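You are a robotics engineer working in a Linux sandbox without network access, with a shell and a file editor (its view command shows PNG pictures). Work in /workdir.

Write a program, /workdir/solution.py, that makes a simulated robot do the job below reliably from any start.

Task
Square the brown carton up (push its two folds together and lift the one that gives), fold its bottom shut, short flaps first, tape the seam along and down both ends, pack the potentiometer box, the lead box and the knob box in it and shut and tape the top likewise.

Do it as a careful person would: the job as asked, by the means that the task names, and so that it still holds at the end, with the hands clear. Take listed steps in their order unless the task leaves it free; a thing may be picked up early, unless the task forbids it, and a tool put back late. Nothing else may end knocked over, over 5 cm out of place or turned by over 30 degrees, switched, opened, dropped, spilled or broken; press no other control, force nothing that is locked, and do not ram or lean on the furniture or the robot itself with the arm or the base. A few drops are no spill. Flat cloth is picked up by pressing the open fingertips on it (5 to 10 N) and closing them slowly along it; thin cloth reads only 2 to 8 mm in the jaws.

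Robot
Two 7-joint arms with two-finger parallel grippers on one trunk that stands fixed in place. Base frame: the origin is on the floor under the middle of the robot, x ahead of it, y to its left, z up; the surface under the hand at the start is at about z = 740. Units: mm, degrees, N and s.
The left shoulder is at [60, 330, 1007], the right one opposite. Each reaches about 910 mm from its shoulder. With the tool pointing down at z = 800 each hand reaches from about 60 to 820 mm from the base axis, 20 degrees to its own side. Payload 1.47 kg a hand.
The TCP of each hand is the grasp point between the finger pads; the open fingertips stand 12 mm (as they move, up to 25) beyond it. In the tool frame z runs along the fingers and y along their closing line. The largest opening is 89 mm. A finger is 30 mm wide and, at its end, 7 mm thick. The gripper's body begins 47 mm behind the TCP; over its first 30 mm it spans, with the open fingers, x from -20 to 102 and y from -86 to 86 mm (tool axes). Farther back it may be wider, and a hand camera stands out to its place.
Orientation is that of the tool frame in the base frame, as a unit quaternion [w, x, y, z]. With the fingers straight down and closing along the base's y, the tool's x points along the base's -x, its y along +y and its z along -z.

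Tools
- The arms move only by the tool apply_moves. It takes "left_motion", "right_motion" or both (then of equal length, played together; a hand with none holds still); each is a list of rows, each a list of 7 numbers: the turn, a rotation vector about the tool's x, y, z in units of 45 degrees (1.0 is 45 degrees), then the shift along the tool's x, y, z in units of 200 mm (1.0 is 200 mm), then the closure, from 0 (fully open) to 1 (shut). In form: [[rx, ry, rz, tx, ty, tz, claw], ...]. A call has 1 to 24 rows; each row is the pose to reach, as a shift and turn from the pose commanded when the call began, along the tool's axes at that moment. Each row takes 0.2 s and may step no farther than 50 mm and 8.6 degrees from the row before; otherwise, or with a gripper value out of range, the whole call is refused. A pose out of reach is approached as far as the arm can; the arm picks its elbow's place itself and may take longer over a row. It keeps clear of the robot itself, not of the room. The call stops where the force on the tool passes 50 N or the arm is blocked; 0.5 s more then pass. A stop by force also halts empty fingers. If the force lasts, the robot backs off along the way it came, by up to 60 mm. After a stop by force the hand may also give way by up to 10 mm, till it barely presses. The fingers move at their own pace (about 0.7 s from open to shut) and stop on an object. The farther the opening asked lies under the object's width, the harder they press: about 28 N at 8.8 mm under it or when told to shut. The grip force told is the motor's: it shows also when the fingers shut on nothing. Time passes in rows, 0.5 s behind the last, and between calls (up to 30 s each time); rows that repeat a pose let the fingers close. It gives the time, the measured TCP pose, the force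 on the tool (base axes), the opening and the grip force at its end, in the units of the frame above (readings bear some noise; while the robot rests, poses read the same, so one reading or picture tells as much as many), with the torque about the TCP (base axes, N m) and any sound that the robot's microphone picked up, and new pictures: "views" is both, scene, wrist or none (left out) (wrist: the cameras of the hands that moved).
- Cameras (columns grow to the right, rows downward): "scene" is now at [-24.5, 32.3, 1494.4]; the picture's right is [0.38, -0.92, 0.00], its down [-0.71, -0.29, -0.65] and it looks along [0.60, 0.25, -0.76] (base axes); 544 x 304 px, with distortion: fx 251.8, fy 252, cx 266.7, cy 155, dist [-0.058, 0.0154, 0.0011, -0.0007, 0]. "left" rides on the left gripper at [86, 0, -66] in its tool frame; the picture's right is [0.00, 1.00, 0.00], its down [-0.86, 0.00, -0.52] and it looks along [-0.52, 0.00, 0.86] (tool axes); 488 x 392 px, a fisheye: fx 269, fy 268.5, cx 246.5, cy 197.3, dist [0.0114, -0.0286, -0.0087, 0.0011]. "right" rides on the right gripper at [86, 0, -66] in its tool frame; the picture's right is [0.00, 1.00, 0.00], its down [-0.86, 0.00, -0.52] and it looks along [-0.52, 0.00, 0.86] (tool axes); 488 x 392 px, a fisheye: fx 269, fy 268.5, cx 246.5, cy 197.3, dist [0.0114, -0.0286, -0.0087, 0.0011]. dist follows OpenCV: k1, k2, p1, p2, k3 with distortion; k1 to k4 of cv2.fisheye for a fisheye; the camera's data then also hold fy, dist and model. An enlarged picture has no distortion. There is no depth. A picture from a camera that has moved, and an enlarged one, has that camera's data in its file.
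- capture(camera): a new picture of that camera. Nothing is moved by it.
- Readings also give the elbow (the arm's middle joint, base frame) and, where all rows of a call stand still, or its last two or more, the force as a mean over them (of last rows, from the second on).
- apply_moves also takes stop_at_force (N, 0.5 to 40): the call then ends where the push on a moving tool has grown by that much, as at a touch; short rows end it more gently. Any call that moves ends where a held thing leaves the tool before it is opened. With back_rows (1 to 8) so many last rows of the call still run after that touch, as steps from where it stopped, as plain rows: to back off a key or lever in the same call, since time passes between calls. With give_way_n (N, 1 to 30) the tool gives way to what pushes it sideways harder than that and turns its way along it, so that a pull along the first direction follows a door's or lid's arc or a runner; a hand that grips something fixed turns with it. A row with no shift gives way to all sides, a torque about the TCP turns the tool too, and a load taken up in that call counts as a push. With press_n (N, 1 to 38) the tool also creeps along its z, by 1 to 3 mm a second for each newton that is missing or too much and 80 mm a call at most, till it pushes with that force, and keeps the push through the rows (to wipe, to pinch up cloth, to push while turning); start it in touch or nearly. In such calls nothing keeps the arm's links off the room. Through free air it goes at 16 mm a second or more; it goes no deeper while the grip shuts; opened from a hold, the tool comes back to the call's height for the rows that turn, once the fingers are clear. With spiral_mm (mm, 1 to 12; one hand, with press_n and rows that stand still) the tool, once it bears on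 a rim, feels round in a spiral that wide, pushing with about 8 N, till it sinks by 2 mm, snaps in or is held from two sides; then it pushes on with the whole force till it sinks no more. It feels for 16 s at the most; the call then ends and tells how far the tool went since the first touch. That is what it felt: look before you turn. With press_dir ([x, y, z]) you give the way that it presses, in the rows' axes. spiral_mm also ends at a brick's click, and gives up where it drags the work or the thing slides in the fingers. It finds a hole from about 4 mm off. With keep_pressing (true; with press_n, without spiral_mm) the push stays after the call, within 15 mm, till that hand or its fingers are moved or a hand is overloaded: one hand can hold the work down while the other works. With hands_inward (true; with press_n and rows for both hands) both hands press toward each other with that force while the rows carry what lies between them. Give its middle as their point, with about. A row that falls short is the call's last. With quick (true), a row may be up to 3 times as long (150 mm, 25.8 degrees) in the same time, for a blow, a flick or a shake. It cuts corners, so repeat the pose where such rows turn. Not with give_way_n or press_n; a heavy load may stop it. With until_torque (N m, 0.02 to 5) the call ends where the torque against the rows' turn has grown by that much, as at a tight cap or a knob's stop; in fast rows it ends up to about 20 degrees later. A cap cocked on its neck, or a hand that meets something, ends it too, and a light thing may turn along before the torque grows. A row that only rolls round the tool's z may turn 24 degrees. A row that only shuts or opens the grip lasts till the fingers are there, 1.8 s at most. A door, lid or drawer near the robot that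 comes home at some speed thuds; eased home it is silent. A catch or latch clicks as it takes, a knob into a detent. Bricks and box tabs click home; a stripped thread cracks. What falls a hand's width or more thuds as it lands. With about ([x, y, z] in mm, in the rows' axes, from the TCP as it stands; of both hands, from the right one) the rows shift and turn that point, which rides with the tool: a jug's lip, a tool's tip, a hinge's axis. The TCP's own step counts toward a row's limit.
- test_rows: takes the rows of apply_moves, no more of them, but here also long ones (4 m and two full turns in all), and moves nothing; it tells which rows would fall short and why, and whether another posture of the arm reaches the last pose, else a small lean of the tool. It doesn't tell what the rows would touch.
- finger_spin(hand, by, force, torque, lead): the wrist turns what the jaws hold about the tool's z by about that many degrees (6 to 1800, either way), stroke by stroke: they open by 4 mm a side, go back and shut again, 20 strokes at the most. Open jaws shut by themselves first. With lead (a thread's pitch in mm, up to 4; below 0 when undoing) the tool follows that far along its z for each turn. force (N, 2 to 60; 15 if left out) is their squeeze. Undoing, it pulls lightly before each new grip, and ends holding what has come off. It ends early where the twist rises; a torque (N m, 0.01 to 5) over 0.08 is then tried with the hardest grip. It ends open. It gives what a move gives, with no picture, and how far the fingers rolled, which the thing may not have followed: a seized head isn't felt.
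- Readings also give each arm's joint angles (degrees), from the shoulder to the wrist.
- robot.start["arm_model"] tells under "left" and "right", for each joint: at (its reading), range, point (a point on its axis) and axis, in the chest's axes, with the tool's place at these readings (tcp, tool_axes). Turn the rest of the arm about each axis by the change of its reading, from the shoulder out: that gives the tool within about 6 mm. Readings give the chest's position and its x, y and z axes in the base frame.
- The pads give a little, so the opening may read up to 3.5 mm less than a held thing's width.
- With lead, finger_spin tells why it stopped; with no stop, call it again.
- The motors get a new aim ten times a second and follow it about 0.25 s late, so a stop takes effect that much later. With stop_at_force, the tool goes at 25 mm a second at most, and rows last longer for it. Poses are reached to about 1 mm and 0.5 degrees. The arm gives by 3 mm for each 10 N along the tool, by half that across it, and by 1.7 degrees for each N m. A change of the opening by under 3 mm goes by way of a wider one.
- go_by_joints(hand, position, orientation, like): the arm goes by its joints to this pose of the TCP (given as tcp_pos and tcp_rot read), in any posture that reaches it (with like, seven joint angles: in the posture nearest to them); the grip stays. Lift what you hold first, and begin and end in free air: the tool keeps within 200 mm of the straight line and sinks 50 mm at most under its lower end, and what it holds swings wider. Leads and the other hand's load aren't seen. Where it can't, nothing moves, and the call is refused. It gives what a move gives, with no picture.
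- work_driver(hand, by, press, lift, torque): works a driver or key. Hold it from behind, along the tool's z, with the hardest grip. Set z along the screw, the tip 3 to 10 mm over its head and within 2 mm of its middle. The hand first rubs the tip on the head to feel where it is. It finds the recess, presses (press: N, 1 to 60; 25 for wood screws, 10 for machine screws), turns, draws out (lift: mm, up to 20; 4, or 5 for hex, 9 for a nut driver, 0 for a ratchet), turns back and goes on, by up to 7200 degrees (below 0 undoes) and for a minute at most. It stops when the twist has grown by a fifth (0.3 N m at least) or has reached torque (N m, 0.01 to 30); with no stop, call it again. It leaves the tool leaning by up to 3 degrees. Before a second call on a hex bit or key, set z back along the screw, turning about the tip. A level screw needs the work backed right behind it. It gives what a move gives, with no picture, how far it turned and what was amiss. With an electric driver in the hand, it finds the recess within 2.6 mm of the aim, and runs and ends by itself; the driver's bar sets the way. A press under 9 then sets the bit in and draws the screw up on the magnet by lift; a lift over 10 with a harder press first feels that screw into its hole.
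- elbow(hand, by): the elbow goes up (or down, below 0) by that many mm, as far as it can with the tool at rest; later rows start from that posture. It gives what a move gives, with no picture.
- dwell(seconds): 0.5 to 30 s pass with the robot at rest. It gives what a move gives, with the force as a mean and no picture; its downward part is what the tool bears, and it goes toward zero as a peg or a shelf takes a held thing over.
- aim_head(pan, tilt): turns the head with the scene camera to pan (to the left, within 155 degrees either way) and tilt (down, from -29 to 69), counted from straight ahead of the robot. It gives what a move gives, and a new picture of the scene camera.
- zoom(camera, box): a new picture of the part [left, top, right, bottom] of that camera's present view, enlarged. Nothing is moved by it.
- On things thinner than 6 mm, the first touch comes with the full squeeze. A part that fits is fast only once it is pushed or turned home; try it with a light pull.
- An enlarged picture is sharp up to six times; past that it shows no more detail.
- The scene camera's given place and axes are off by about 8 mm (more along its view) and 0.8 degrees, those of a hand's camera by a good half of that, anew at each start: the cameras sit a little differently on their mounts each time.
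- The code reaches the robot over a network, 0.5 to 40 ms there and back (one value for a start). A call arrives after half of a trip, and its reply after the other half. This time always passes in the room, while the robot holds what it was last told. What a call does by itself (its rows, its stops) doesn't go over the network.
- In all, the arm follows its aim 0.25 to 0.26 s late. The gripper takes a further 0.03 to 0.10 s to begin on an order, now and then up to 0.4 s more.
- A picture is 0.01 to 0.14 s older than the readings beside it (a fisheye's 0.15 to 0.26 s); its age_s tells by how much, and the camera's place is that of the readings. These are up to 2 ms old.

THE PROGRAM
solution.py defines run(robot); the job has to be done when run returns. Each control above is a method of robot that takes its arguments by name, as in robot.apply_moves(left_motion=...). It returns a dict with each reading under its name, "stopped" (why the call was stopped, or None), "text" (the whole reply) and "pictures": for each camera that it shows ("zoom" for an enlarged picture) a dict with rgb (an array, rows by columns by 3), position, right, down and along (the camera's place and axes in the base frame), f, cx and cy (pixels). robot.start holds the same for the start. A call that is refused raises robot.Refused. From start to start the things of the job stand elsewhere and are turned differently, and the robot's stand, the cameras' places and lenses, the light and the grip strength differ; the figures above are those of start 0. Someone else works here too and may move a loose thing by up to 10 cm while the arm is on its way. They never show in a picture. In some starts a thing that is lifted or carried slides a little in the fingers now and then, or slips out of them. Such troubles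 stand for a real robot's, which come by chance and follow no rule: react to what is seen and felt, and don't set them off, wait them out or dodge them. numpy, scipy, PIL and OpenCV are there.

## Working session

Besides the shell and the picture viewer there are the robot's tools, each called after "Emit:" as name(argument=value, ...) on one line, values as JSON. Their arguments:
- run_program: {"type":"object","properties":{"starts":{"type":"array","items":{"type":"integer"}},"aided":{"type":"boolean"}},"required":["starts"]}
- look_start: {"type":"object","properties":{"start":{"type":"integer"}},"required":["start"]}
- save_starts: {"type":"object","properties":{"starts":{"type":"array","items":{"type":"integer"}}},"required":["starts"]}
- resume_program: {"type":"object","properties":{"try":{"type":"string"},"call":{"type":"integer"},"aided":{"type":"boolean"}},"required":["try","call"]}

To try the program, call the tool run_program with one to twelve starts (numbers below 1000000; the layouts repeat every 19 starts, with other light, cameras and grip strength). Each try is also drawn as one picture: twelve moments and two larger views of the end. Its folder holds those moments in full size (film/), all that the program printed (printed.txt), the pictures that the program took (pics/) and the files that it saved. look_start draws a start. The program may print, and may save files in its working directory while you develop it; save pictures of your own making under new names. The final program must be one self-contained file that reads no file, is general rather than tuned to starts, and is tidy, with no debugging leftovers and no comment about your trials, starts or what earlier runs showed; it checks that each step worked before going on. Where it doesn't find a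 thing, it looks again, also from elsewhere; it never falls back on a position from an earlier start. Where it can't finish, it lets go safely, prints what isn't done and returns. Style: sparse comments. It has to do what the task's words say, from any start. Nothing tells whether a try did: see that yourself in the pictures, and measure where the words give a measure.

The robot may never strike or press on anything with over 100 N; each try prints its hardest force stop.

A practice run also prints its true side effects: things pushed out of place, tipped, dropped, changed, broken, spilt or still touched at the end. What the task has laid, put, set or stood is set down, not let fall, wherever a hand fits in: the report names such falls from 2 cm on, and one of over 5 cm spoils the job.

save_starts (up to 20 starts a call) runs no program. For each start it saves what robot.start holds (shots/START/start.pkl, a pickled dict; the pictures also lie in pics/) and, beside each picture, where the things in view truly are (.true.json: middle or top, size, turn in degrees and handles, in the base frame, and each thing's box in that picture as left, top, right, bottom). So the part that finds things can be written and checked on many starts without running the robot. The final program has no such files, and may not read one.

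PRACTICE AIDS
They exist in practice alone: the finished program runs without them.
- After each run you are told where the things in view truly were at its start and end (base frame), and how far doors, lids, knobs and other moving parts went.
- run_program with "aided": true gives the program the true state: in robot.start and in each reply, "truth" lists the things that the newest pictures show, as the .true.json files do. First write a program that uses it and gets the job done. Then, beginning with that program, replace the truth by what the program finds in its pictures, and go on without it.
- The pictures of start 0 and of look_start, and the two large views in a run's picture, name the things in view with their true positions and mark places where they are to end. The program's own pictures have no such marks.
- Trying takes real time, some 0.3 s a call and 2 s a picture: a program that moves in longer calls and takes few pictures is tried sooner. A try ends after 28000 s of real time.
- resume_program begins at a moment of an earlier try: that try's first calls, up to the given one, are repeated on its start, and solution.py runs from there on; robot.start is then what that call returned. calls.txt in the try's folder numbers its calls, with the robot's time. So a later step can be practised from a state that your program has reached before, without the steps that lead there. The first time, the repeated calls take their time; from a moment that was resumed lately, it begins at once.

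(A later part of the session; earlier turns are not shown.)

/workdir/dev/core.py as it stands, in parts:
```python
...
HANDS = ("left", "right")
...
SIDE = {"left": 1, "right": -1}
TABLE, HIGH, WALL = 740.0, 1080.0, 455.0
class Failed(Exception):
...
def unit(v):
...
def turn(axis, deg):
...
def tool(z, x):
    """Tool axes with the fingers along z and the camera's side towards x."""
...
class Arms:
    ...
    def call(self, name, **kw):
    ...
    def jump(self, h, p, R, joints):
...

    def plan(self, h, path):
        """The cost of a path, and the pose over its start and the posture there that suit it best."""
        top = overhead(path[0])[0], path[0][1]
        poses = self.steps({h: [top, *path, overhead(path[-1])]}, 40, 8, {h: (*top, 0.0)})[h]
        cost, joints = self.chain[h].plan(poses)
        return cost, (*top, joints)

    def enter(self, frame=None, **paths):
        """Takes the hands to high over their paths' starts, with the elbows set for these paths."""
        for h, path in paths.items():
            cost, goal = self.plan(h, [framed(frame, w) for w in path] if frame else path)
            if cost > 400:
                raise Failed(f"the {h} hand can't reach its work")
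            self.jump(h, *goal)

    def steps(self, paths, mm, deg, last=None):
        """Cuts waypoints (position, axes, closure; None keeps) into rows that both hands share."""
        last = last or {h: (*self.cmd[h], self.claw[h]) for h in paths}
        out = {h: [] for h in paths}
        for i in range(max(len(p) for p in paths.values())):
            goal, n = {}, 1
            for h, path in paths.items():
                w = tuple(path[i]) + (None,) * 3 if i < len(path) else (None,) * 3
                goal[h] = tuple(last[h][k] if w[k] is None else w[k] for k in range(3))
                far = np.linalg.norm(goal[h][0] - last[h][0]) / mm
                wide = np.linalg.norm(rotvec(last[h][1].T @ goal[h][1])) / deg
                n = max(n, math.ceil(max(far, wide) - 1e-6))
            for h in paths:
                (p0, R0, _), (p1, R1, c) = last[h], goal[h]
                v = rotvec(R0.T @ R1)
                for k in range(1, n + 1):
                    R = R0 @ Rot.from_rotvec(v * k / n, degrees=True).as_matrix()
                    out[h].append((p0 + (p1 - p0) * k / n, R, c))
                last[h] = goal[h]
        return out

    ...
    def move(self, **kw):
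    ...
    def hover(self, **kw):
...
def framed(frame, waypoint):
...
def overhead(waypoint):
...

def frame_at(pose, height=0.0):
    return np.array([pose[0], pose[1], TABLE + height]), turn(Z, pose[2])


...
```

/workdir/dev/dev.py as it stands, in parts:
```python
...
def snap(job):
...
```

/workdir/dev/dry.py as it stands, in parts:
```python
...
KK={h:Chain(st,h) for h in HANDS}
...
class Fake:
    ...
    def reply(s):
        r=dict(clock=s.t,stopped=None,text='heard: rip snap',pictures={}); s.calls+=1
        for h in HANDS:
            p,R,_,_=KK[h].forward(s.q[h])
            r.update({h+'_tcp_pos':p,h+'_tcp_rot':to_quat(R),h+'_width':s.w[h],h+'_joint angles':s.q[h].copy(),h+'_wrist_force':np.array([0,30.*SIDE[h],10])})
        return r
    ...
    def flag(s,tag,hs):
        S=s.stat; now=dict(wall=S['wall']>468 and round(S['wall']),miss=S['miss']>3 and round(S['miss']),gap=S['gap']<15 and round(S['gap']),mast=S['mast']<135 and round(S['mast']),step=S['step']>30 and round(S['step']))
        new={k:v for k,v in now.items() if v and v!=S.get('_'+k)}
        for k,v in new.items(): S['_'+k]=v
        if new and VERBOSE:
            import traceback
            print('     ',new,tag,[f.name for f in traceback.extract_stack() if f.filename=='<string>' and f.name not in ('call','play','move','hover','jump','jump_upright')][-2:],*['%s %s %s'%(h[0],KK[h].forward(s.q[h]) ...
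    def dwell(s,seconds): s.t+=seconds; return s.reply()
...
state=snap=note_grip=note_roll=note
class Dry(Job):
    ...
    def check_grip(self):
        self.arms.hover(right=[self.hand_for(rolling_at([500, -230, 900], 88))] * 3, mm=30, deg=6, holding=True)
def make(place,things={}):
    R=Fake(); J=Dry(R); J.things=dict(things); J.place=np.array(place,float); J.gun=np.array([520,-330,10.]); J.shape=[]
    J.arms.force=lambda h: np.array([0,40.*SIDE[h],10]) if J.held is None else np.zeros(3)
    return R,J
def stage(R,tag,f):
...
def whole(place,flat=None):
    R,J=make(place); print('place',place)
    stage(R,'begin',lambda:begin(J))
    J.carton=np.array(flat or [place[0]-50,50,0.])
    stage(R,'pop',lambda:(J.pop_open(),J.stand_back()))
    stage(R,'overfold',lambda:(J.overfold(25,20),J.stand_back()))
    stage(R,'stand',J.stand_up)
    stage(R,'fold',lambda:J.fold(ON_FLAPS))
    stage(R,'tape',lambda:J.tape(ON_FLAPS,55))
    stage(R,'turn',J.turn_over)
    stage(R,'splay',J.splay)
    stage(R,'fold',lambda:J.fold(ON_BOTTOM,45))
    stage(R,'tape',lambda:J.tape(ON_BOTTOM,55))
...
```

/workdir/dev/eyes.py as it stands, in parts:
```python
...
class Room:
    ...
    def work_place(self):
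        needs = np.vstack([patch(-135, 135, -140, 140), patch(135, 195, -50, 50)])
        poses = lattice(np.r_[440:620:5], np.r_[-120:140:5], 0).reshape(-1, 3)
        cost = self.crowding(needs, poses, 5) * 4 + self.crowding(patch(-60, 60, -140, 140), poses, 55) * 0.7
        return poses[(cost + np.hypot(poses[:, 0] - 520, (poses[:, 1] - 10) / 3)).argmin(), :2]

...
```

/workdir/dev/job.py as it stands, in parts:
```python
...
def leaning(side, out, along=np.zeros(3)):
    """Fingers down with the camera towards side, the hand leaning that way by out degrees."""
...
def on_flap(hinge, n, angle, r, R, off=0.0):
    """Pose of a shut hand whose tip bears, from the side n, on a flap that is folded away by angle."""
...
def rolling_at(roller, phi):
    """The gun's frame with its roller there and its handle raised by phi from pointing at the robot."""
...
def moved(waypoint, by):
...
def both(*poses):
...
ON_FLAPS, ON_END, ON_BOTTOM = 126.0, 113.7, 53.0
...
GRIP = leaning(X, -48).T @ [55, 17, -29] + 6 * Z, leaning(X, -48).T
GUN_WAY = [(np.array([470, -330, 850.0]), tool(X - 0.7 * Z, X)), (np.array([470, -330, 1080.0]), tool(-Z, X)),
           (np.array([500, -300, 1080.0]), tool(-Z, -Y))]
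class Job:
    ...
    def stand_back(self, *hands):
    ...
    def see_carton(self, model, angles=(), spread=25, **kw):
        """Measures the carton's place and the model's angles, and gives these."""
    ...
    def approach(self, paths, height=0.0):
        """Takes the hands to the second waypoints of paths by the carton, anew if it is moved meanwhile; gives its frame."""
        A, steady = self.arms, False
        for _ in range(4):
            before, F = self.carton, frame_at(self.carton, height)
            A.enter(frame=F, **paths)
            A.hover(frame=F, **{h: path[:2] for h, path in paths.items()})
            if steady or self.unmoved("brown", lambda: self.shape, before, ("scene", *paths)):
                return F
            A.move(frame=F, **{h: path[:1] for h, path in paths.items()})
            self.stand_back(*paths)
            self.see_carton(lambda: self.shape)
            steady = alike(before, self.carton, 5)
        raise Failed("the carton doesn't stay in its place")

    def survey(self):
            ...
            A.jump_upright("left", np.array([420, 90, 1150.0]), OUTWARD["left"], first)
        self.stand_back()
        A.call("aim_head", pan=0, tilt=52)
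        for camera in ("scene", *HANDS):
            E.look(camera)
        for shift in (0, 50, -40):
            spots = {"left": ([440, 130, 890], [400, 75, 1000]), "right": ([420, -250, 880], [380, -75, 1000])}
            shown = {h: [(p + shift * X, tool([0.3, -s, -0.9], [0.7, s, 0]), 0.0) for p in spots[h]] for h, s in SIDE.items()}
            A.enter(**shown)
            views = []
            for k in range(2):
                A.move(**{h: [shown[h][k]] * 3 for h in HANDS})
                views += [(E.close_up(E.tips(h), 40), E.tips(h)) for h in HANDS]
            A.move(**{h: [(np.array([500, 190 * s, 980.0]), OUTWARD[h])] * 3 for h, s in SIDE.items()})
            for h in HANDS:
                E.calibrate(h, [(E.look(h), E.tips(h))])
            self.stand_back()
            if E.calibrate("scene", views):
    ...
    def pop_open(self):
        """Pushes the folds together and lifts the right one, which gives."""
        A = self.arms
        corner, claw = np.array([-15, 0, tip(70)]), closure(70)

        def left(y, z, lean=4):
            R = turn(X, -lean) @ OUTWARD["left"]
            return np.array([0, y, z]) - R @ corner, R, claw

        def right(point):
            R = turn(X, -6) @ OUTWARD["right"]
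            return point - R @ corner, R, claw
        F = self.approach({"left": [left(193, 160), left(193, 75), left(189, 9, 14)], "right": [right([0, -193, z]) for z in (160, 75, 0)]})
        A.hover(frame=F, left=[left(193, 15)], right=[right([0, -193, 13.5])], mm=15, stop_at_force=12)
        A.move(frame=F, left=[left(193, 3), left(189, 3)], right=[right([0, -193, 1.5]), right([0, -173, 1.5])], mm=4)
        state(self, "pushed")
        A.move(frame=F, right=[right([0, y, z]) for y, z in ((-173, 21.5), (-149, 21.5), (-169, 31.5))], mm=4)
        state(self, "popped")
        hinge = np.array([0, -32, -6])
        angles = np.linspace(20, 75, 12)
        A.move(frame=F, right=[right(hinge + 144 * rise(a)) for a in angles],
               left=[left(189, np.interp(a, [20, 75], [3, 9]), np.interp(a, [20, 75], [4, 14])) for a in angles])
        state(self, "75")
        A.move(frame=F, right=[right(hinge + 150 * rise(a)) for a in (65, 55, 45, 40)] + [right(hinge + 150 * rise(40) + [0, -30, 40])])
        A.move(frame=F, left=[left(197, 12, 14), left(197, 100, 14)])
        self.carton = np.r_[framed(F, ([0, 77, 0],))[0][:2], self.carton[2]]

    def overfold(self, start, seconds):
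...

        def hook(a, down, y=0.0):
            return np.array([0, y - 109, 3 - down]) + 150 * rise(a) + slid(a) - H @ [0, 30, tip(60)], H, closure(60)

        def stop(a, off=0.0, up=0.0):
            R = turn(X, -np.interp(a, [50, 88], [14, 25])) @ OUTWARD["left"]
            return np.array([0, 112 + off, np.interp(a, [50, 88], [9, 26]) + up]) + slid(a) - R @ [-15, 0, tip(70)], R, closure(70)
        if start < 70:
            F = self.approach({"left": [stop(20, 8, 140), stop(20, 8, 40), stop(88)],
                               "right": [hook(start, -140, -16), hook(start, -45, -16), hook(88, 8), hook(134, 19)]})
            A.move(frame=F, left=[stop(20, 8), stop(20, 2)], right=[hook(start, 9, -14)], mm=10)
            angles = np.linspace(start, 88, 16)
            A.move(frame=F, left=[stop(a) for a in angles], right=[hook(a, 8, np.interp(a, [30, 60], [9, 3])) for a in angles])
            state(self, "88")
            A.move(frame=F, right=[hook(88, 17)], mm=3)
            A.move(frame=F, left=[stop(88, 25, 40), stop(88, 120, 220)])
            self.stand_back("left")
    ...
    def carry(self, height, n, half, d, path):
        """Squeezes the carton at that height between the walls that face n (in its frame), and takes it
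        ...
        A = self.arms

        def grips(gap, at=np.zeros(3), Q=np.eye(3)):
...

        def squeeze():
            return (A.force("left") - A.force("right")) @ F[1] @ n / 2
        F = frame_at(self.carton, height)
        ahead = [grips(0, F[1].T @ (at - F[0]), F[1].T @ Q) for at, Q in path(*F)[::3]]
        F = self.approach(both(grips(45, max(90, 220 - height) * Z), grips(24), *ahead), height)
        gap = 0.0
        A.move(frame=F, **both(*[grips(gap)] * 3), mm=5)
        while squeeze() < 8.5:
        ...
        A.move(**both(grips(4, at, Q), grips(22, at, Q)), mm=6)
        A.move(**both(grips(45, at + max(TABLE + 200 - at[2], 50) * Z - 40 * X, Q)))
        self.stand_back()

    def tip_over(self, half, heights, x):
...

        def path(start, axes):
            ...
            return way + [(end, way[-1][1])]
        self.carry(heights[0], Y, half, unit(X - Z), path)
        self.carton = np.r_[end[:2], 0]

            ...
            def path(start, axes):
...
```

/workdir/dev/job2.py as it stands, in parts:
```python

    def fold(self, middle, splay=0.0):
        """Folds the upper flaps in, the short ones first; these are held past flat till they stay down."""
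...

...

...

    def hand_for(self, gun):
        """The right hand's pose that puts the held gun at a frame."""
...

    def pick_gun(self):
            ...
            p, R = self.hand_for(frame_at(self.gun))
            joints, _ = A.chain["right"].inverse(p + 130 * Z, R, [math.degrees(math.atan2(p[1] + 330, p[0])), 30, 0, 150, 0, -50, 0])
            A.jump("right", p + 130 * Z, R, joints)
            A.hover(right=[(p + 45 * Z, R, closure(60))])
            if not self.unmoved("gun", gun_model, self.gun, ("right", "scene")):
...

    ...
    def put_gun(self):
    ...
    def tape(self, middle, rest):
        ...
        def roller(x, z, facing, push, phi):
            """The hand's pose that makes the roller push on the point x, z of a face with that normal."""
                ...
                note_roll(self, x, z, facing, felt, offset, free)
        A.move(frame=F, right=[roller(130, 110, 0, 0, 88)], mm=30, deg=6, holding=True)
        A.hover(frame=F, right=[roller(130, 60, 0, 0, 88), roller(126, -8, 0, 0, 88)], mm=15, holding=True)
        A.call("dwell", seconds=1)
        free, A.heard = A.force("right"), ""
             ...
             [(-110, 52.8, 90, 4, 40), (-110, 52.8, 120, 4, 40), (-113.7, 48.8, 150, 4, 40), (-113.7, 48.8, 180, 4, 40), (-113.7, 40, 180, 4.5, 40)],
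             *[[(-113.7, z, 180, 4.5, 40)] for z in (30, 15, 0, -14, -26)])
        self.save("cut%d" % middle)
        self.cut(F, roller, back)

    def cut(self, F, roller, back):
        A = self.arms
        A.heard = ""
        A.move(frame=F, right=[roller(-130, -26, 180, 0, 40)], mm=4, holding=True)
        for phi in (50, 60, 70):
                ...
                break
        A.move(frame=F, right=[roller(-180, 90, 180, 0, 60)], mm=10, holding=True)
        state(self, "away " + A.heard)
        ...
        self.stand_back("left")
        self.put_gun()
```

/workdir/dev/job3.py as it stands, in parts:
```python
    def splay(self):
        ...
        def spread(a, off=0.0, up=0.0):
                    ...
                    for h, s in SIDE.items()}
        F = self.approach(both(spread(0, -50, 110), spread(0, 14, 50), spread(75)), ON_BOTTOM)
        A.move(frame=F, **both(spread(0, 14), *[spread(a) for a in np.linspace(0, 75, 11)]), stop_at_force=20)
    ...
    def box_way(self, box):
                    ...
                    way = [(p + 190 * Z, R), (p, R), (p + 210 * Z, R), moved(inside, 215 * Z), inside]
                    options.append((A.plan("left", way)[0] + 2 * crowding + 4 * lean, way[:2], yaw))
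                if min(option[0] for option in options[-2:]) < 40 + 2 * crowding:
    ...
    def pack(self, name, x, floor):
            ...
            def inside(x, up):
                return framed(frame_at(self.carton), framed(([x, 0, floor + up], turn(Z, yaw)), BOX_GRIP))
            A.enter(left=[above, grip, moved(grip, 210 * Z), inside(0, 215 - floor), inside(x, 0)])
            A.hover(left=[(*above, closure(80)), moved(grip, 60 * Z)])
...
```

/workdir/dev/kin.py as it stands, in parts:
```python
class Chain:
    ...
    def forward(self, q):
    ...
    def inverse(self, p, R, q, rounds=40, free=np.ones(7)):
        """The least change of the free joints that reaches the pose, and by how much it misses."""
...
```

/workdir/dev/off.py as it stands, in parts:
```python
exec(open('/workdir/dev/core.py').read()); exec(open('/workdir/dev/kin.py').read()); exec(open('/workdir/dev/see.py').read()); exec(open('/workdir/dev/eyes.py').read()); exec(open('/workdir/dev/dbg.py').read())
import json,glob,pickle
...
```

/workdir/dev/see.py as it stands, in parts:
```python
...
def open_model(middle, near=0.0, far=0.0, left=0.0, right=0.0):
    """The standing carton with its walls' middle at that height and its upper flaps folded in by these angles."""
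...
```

```bash
cd /workdir
python3 - <<'E'
def sub(path,*pairs):
    s=open(path).read()
    for a,b in pairs:
        assert a in s,(path,a)
        s=s.replace(a,b)
    open(path,'w').write(s)
s=open('/workdir/dev/core.py').read()
a,b=s.index('    def plan(self, h, path):'),s.index('    def steps(')
s=s[:a]+'''    def plan(self, h, path, wrist=80):
        """The cost of a path, and the posture at its start that suits it best."""
        return self.chain[h].plan(self.steps({h: path}, 30, 8, {h: (*path[0][:2], 0.0)})[h], wrist)

    def prepare(self, h, path, wrist=80):
        """Goes by joints to a path's start, with the elbow set for the rest of it."""
        cost, joints = self.plan(h, path, wrist)
        if cost > 600:
            raise Failed(f"the {h} hand can't reach its work")
        self.jump(h, *path[0][:2], joints)

'''+s[b:]
s=s.replace('''def frame_at(''','''def from_above(path):
    return [(overhead(path[0])[0], path[0][1]), *path, overhead(path[-1])]


def frame_at(''')
open('/workdir/dev/core.py','w').write(s)
sub('/workdir/dev/job.py',
 ("            A.enter(frame=F, **paths)\n","            for h, path in paths.items():\n                A.prepare(h, from_above([framed(F, w) for w in path]))\n"),
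 ("            A.enter(**shown)\n","            for h in HANDS:\n                A.prepare(h, from_above(shown[h]))\n"),
 ("unit(X - Z), path)","turn(Y, -35) @ -Z, path)"),
 ('''        F = frame_at(self.carton, height)
        ahead = [grips(0, F[1].T @ (at - F[0]), F[1].T @ Q) for at, Q in path(*F)[::3]]
        F = self.approach(both(grips(45, max(90, 220 - height) * Z), grips(24), *ahead), height)
''','''
        def away(at, Q):
            return grips(45, at + 70 * Z - 40 * X, Q)
        F = frame_at(self.carton, height)
        ahead = [(F[1].T @ (at - F[0]), F[1].T @ Q) for at, Q in path(*F)]
        F = self.approach(both(grips(45, 100 * Z), grips(24), *[grips(0, *w) for w in ahead], away(*ahead[-1])), height)
'''),
 ("A.move(**both(grips(45, at + max(TABLE + 200 - at[2], 50) * Z - 40 * X, Q)))","A.move(**both(away(at, Q)))"),
 ("[left(193, 160), left(193, 75), left(189, 9, 14)]","[left(193, 160), left(193, 75), left(189, 9, 14), left(197, 100, 14)]"),
 ("stop(20, 8, 40), stop(88)]","stop(20, 8, 40), stop(20), stop(88), stop(88, 120, 220)]"),
)
sub('/workdir/dev/eyes.py',("np.r_[440:620:5], np.r_[-120:140:5]","np.r_[465:521:5], np.r_[-25:51:5]"),("poses[:, 0] - 520, (poses[:, 1] - 10) / 3","poses[:, 0] - 500, (poses[:, 1] - 15) / 2"))
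s=open('/workdir/dev/job2.py').read()
a,b=s.index('    def fold(self'),s.index('    def hand_for(')
s=s[:a]+'''    def fold_short(self, middle, splay):
        """Holds the short upper flaps past flat till they stay down."""
        A = self.arms

        def at(a, off=0.0, up=0.0):
            return {h: on_flap(112 * s * X + (47 + up) * Z, s * X, a, np.interp(a, [0, 90], [64, 50]),
                               tool(0.14 * X - 0.09 * s * Y - Z, s * X), off) for h, s in SIDE.items()}
        F = self.approach(both(at(0, 18, 45), at(0, 18, 28), at(130), at(0, 0, 45)), middle)
        A.move(frame=F, **both(at(0, 15), *[at(a) for a in np.linspace(0, 130, 17)]), stop_at_force=25)
        state(self, "short"); snap(self)
        A.call("dwell", seconds=30)
        A.move(frame=F, **both(*[at(a) for a in (120, 110, 100, 90, 80)], at(80, 0, 30), at(0, 0, 45)))
        self.stand_back()
        self.see_carton(lambda: open_model(middle, 90, 90, -splay, -splay))

    def fold_long(self, middle, splay):
        """Folds the long flaps from both sides at once, and gives the angle that they spring back to."""
        A = self.arms

        def at(a, off=0.0, up=0.0):
            return {h: on_flap(77 * s * Y + (51 + up) * Z, s * Y, a, np.interp(a, [0, 60, 90], [68, 52, 46]), leaning(s * Y, 27), off)
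                    for h, s in SIDE.items()}
        out, up = 76 * math.sin(math.radians(splay)) + 18, 76 * math.cos(math.radians(splay)) - 86
        F = self.approach(both(at(0, out, 50), at(0, out, 30), at(0, out, up), at(90), at(0, 20, 50)), middle)
        A.move(frame=F, **both(at(0, out, up), *[at(a) for a in np.linspace(0, 90, 13)], at(90, -2)), stop_at_force=20)
        state(self, "long"); snap(self)
        A.call("dwell", seconds=15)
        A.move(frame=F, **both(*[at(a) for a in (80, 70, 60, 50, 40)], at(0, 20, 50)))
        self.stand_back()
        angle, = self.see_carton(lambda a: open_model(middle, 90, 90, a, a), [55], 15)
        if not 40 < angle < 95:
            raise Failed("the flaps aren't folded")
        return angle

'''+s[b:]
open('/workdir/dev/job2.py','w').write(s)
sub('/workdir/dev/job2.py',
 ('''            joints, _ = A.chain["right"].inverse(p + 130 * Z, R, [math.degrees(math.atan2(p[1] + 330, p[0])), 30, 0, 150, 0, -50, 0])
            A.jump("right", p + 130 * Z, R, joints)
''','''            A.prepare("right", [(p + 120 * Z, R), (p, R), (p + 70 * Z, R), *GUN_WAY, self.hand_for(ON_SHOW)], wrist=-50)
'''),
 ("self.hand_for(rolling_at([500, -230, 900], 88))","self.hand_for(ON_SHOW)"),
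 ('''        A.move(frame=F, right=[roller(130, 110, 0, 0, 88)], mm=30, deg=6, holding=True)
        A.hover(frame=F, right=[roller(130, 60, 0, 0, 88), roller(126, -8, 0, 0, 88)], mm=15, holding=True)
''','''        coming = [moved(roller(90, 90, 0, 0, 72), -120 * Y), roller(126, 75, 0, 0, 76), roller(126, 25, 0, 0, 86), roller(126, -8, 0, 0, 88)]
        ahead = [roller(110, 53, 90, 6, 85), roller(-85, 53, 90, 6, 42), roller(-114, -20, 180, 4, 40), roller(-150, -20, 180, 0, 60), roller(-150, 90, 180, 0, 60)]
        shown = A.joints("right")
        A.prepare("right", [self.hand_for(ON_SHOW), *[framed(F, w) for w in coming + ahead], self.hand_for(ON_SHOW)])
        A.hover(frame=F, right=coming[:2], mm=30, deg=6, holding=True)
        A.hover(frame=F, right=coming[2:], mm=15, deg=4, holding=True)
'''),
 ("(30, 15, 0, -14, -26)","(30, 15, -2, -20)"),("-26, 180","-20, 180"),
 ("self.cut(F, roller, back)","self.cut(F, roller, back, shown)"),("def cut(self, F, roller, back):","def cut(self, F, roller, back, shown):"),
 ("roller(-180, 90, 180, 0, 60)","roller(-150, 90, 180, 0, 60)"),
 ('''        self.put_gun()''','''        A.move(right=[self.hand_for(ON_SHOW)], mm=30, deg=6, holding=True)
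        A.jump("right", *self.hand_for(ON_SHOW), shown)
        self.put_gun()'''),
)
sub('/workdir/dev/job.py',("GUN_WAY = [","ON_SHOW = rolling_at(np.array([500, -230, 900]), 80)\nGUN_WAY = ["))
sub('/workdir/dev/job3.py',('A.plan("left", way)','A.plan("left", from_above(way))'),
 ("A.enter(left=[above, grip, moved(grip, 210 * Z), inside(0, 215 - floor), inside(x, 0)])",'A.prepare("left", from_above([above, grip, moved(grip, 210 * Z), inside(0, 215 - floor), inside(x, 0)]))'),
 ("spread(0, 14, 50), spread(75))","spread(0, 14, 50), spread(75), spread(35, 0, 90))"))
sub('/workdir/dev/dry.py',("self.hand_for(rolling_at([500, -230, 900], 88))","self.hand_for(ON_SHOW)"),
 ("""    stage(R,'fold',lambda:J.fold(ON_FLAPS))""","""    stage(R,'short',lambda:J.fold_short(ON_FLAPS,0))
    stage(R,'long',lambda:J.fold_long(ON_FLAPS,0))"""),
 ("""    stage(R,'fold',lambda:J.fold(ON_BOTTOM,45))""","""    stage(R,'short',lambda:J.fold_short(ON_BOTTOM,45))
    stage(R,'long',lambda:J.fold_long(ON_BOTTOM,45))"""),
 ("np.array([0,40.*SIDE[h],10]) if J.held is None else np.zeros(3)","40*KK[h].forward(R.q[h])[1][:,0]+40*Z if J.held is None else np.zeros(3)"),
 ("'jump_upright')","'jump_upright','prepare')"))
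E
time python3 dev/dry.py 3 '[(500,20)]' v | cut -c1-250
```

```text
place (500, 20)
      {'wall': 472} jump from [-45. -20.  63.  93.  18.  95. 109.] [] l [ 420.   90. 1150.] [ 135.   20. -117.   93.   18.   95.  109.]
begin        wall 472 lim 705 736 miss   0 gap 200 mast 243 low 1249 sink 1003 step  0   13s 5 calls 
pop          wall 438 lim 338 742 miss   0 gap 172 mast 157 low 1009 sink 1080 step 15   29s 12 calls 
overfold     wall 447 lim 338 443 miss   0 gap 174 mast 181 low 1015 sink 1080 step 30   53s 14 calls 
stand        wall 464 lim 113 119 miss   1 gap 158 mast 154 low 1031 sink  911 step 29   77s 33 calls 
      {'gap': 10} jump from [ 15.  -9.  -5.  84.  -1. 105. 100.] ['fold_short', 'approach'] r [ 380.   18. 1080.] [  40.   -9.    8.  110.   -1.   69. -131.]
      {'gap': -26} rows ['fold_short'] l [564.  22. 914.] [ 76.  29. -52. 103.  29.  52.  13.] r [431.  18. 916.] [  38.    5.    6.  123.   -3.   43. -134.]
      {'gap': -45} jump from [ 58.  37. -51.  58.  28.  96.  18.] ['fold_short', 'stand_back'] l [ 450.  270. 1220.] [ 135.   13. -137.   84.    9.  106.   90.]
short        wall 438 lim 338 740 miss   0 gap -45 mast 224 low 1145 sink 1080 step 11   50s 9 calls 
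long         wall 465 lim 118 758 miss   1 gap  40 mast 291 low 1163 sink 1080 step  9   35s 9 calls 
      {'mast': 104} jump from [ 135.   13. -137.   84.    9.  106.   90.] ['tape', 'approach'] l [ 429.   20. 1080.] [ 140.   63. -118.  124.   47.   60.    8.]
      {'mast': 101} rows ['tape', 'approach'] l [ 429.   20. 1004.] [ 141.   64. -109.  132.   55.   51.    8.]
      {'mast': 98} rows ['tape'] l [427.  20. 942.] [ 141.   65. -100.  137.   62.   43.    6.]
tape         wall 438 lim 124 405 miss   1 gap  43 mast  98 low  876 sink  893 step 22  116s 51 calls 
      {'wall': 543} rows ['tip_over', 'carry'] l [510. 121. 818.] [ 161.  -63. -136.   75.    4.   96.  123.] r [510. -81. 818.] [-145.  -64.  137.   67.   64.  119.   96.]
      {'wall': 558} rows ['tip_over', 'carry'] l [470. 166. 878.] [ 150.  -49. -133.   90.    8.   97.  121.] r [ 470. -126.  878.] [-138.  -51.  131.   84.   57.  121.   89.]
turn         wall 558 lim 113 129 miss   1 gap 158 mast 154 low  970 sink 1080 step 27   53s 22 calls 
      {'wall': 479} rows ['splay'] l [500. 156. 891.] [ 160.   -4. -148.  130.   34.   46.   78.] r [ 500. -116.  891.] [  0.   5.  17. 128.  36.  44.  82.]
splay        wall 479 lim 109 453 miss   0 gap  74 mast 291 low 1116 sink 1080 step  9   31s 9 calls 
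      {'gap': -15} rows ['fold_short'] l [564.  22. 841.] [ 52.  27. -22. 108.  16.  39.  21.] r [431.  18. 843.] [  47.   12.   -4.  127.   -2.   32. -134.]
      {'gap': -39} jump from [ 45.  31. -25.  58.  13.  93.  25.] ['fold_short', 'stand_back'] l [ 450.  270. 1220.] [ 135.   13. -137.   84.    9.  106.   90.]
short        wall 438 lim 338 740 miss   0 gap -39 mast 239 low 1072 sink 1080 step 11   51s 9 calls 
      {'wall': 469} jump from [ 135.   13. -137.   84.    9.  106.   90.] ['fold_long', 'approach'] l [ 500.  195. 1080.] [ 160.    8. -158.  110.   31.   78.   85.]
      {'wall': 474} rows ['fold_long', 'approach'] l [500. 195. 965.] [ 161.    4. -156.  125.   33.   61.   78.] r [ 500. -155.  965.] [  1.  -3.  10. 124.  32.  58.  83.]
      {'wall': 477} rows ['fold_long'] l [500.  63. 873.] [ 172.  -12. -147.  126.   31.   37.   90.] r [500. -23. 873.] [ 11.  14.  18. 122.  34.  36.  92.]
long         wall 477 lim 102 454 miss   0 gap  40 mast 291 low 1092 sink 1080 step  9   36s 9 calls 
      {'mast': 104} jump from [ 135.   13. -137.   84.    9.  106.   90.] ['tape', 'approach'] l [ 429.   20. 1080.] [ 140.   63. -118.  124.   47.   60.    8.]
      {'mast': 95} rows ['tape', 'approach'] l [429.  20. 931.] [140.  65. -98. 137.  63.  42.   6.]
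      {'mast': 86} rows ['tape'] l [427.  20. 869.] [138.  64. -87. 139.  72.  34.   4.]
tape         wall 438 lim 124 403 miss   1 gap  43 mast  86 low  876 sink  893 step 21  116s 51 calls 
real	0m9.021s
user	0m9.062s
sys	0m0.064s
```

```bash
cd /workdir; ls; ls dev; wc -l dev/*.py
```

```text
__pycache__
dev
pics
runs
shots
solution.py
start0
core.py
dbg.py
dev.py
dry.py
e1.py
e2.py
e_flaps.py
exp_square.py
eyes.py
job.py
job2.py
job3.py
kin.py
last.sh
mk.sh
mont.py
off.py
old
plan.py
see.py
  201 dev/core.py
   83 dev/dbg.py
   93 dev/dev.py
  102 dev/dry.py
   34 dev/e1.py
   17 dev/e2.py
   36 dev/e_flaps.py
   50 dev/exp_square.py
  143 dev/eyes.py
  333 dev/job.py
  167 dev/job2.py
   79 dev/job3.py
   74 dev/kin.py
   16 dev/mont.py
   43 dev/off.py
   32 dev/plan.py
  174 dev/see.py
 1677 total
```

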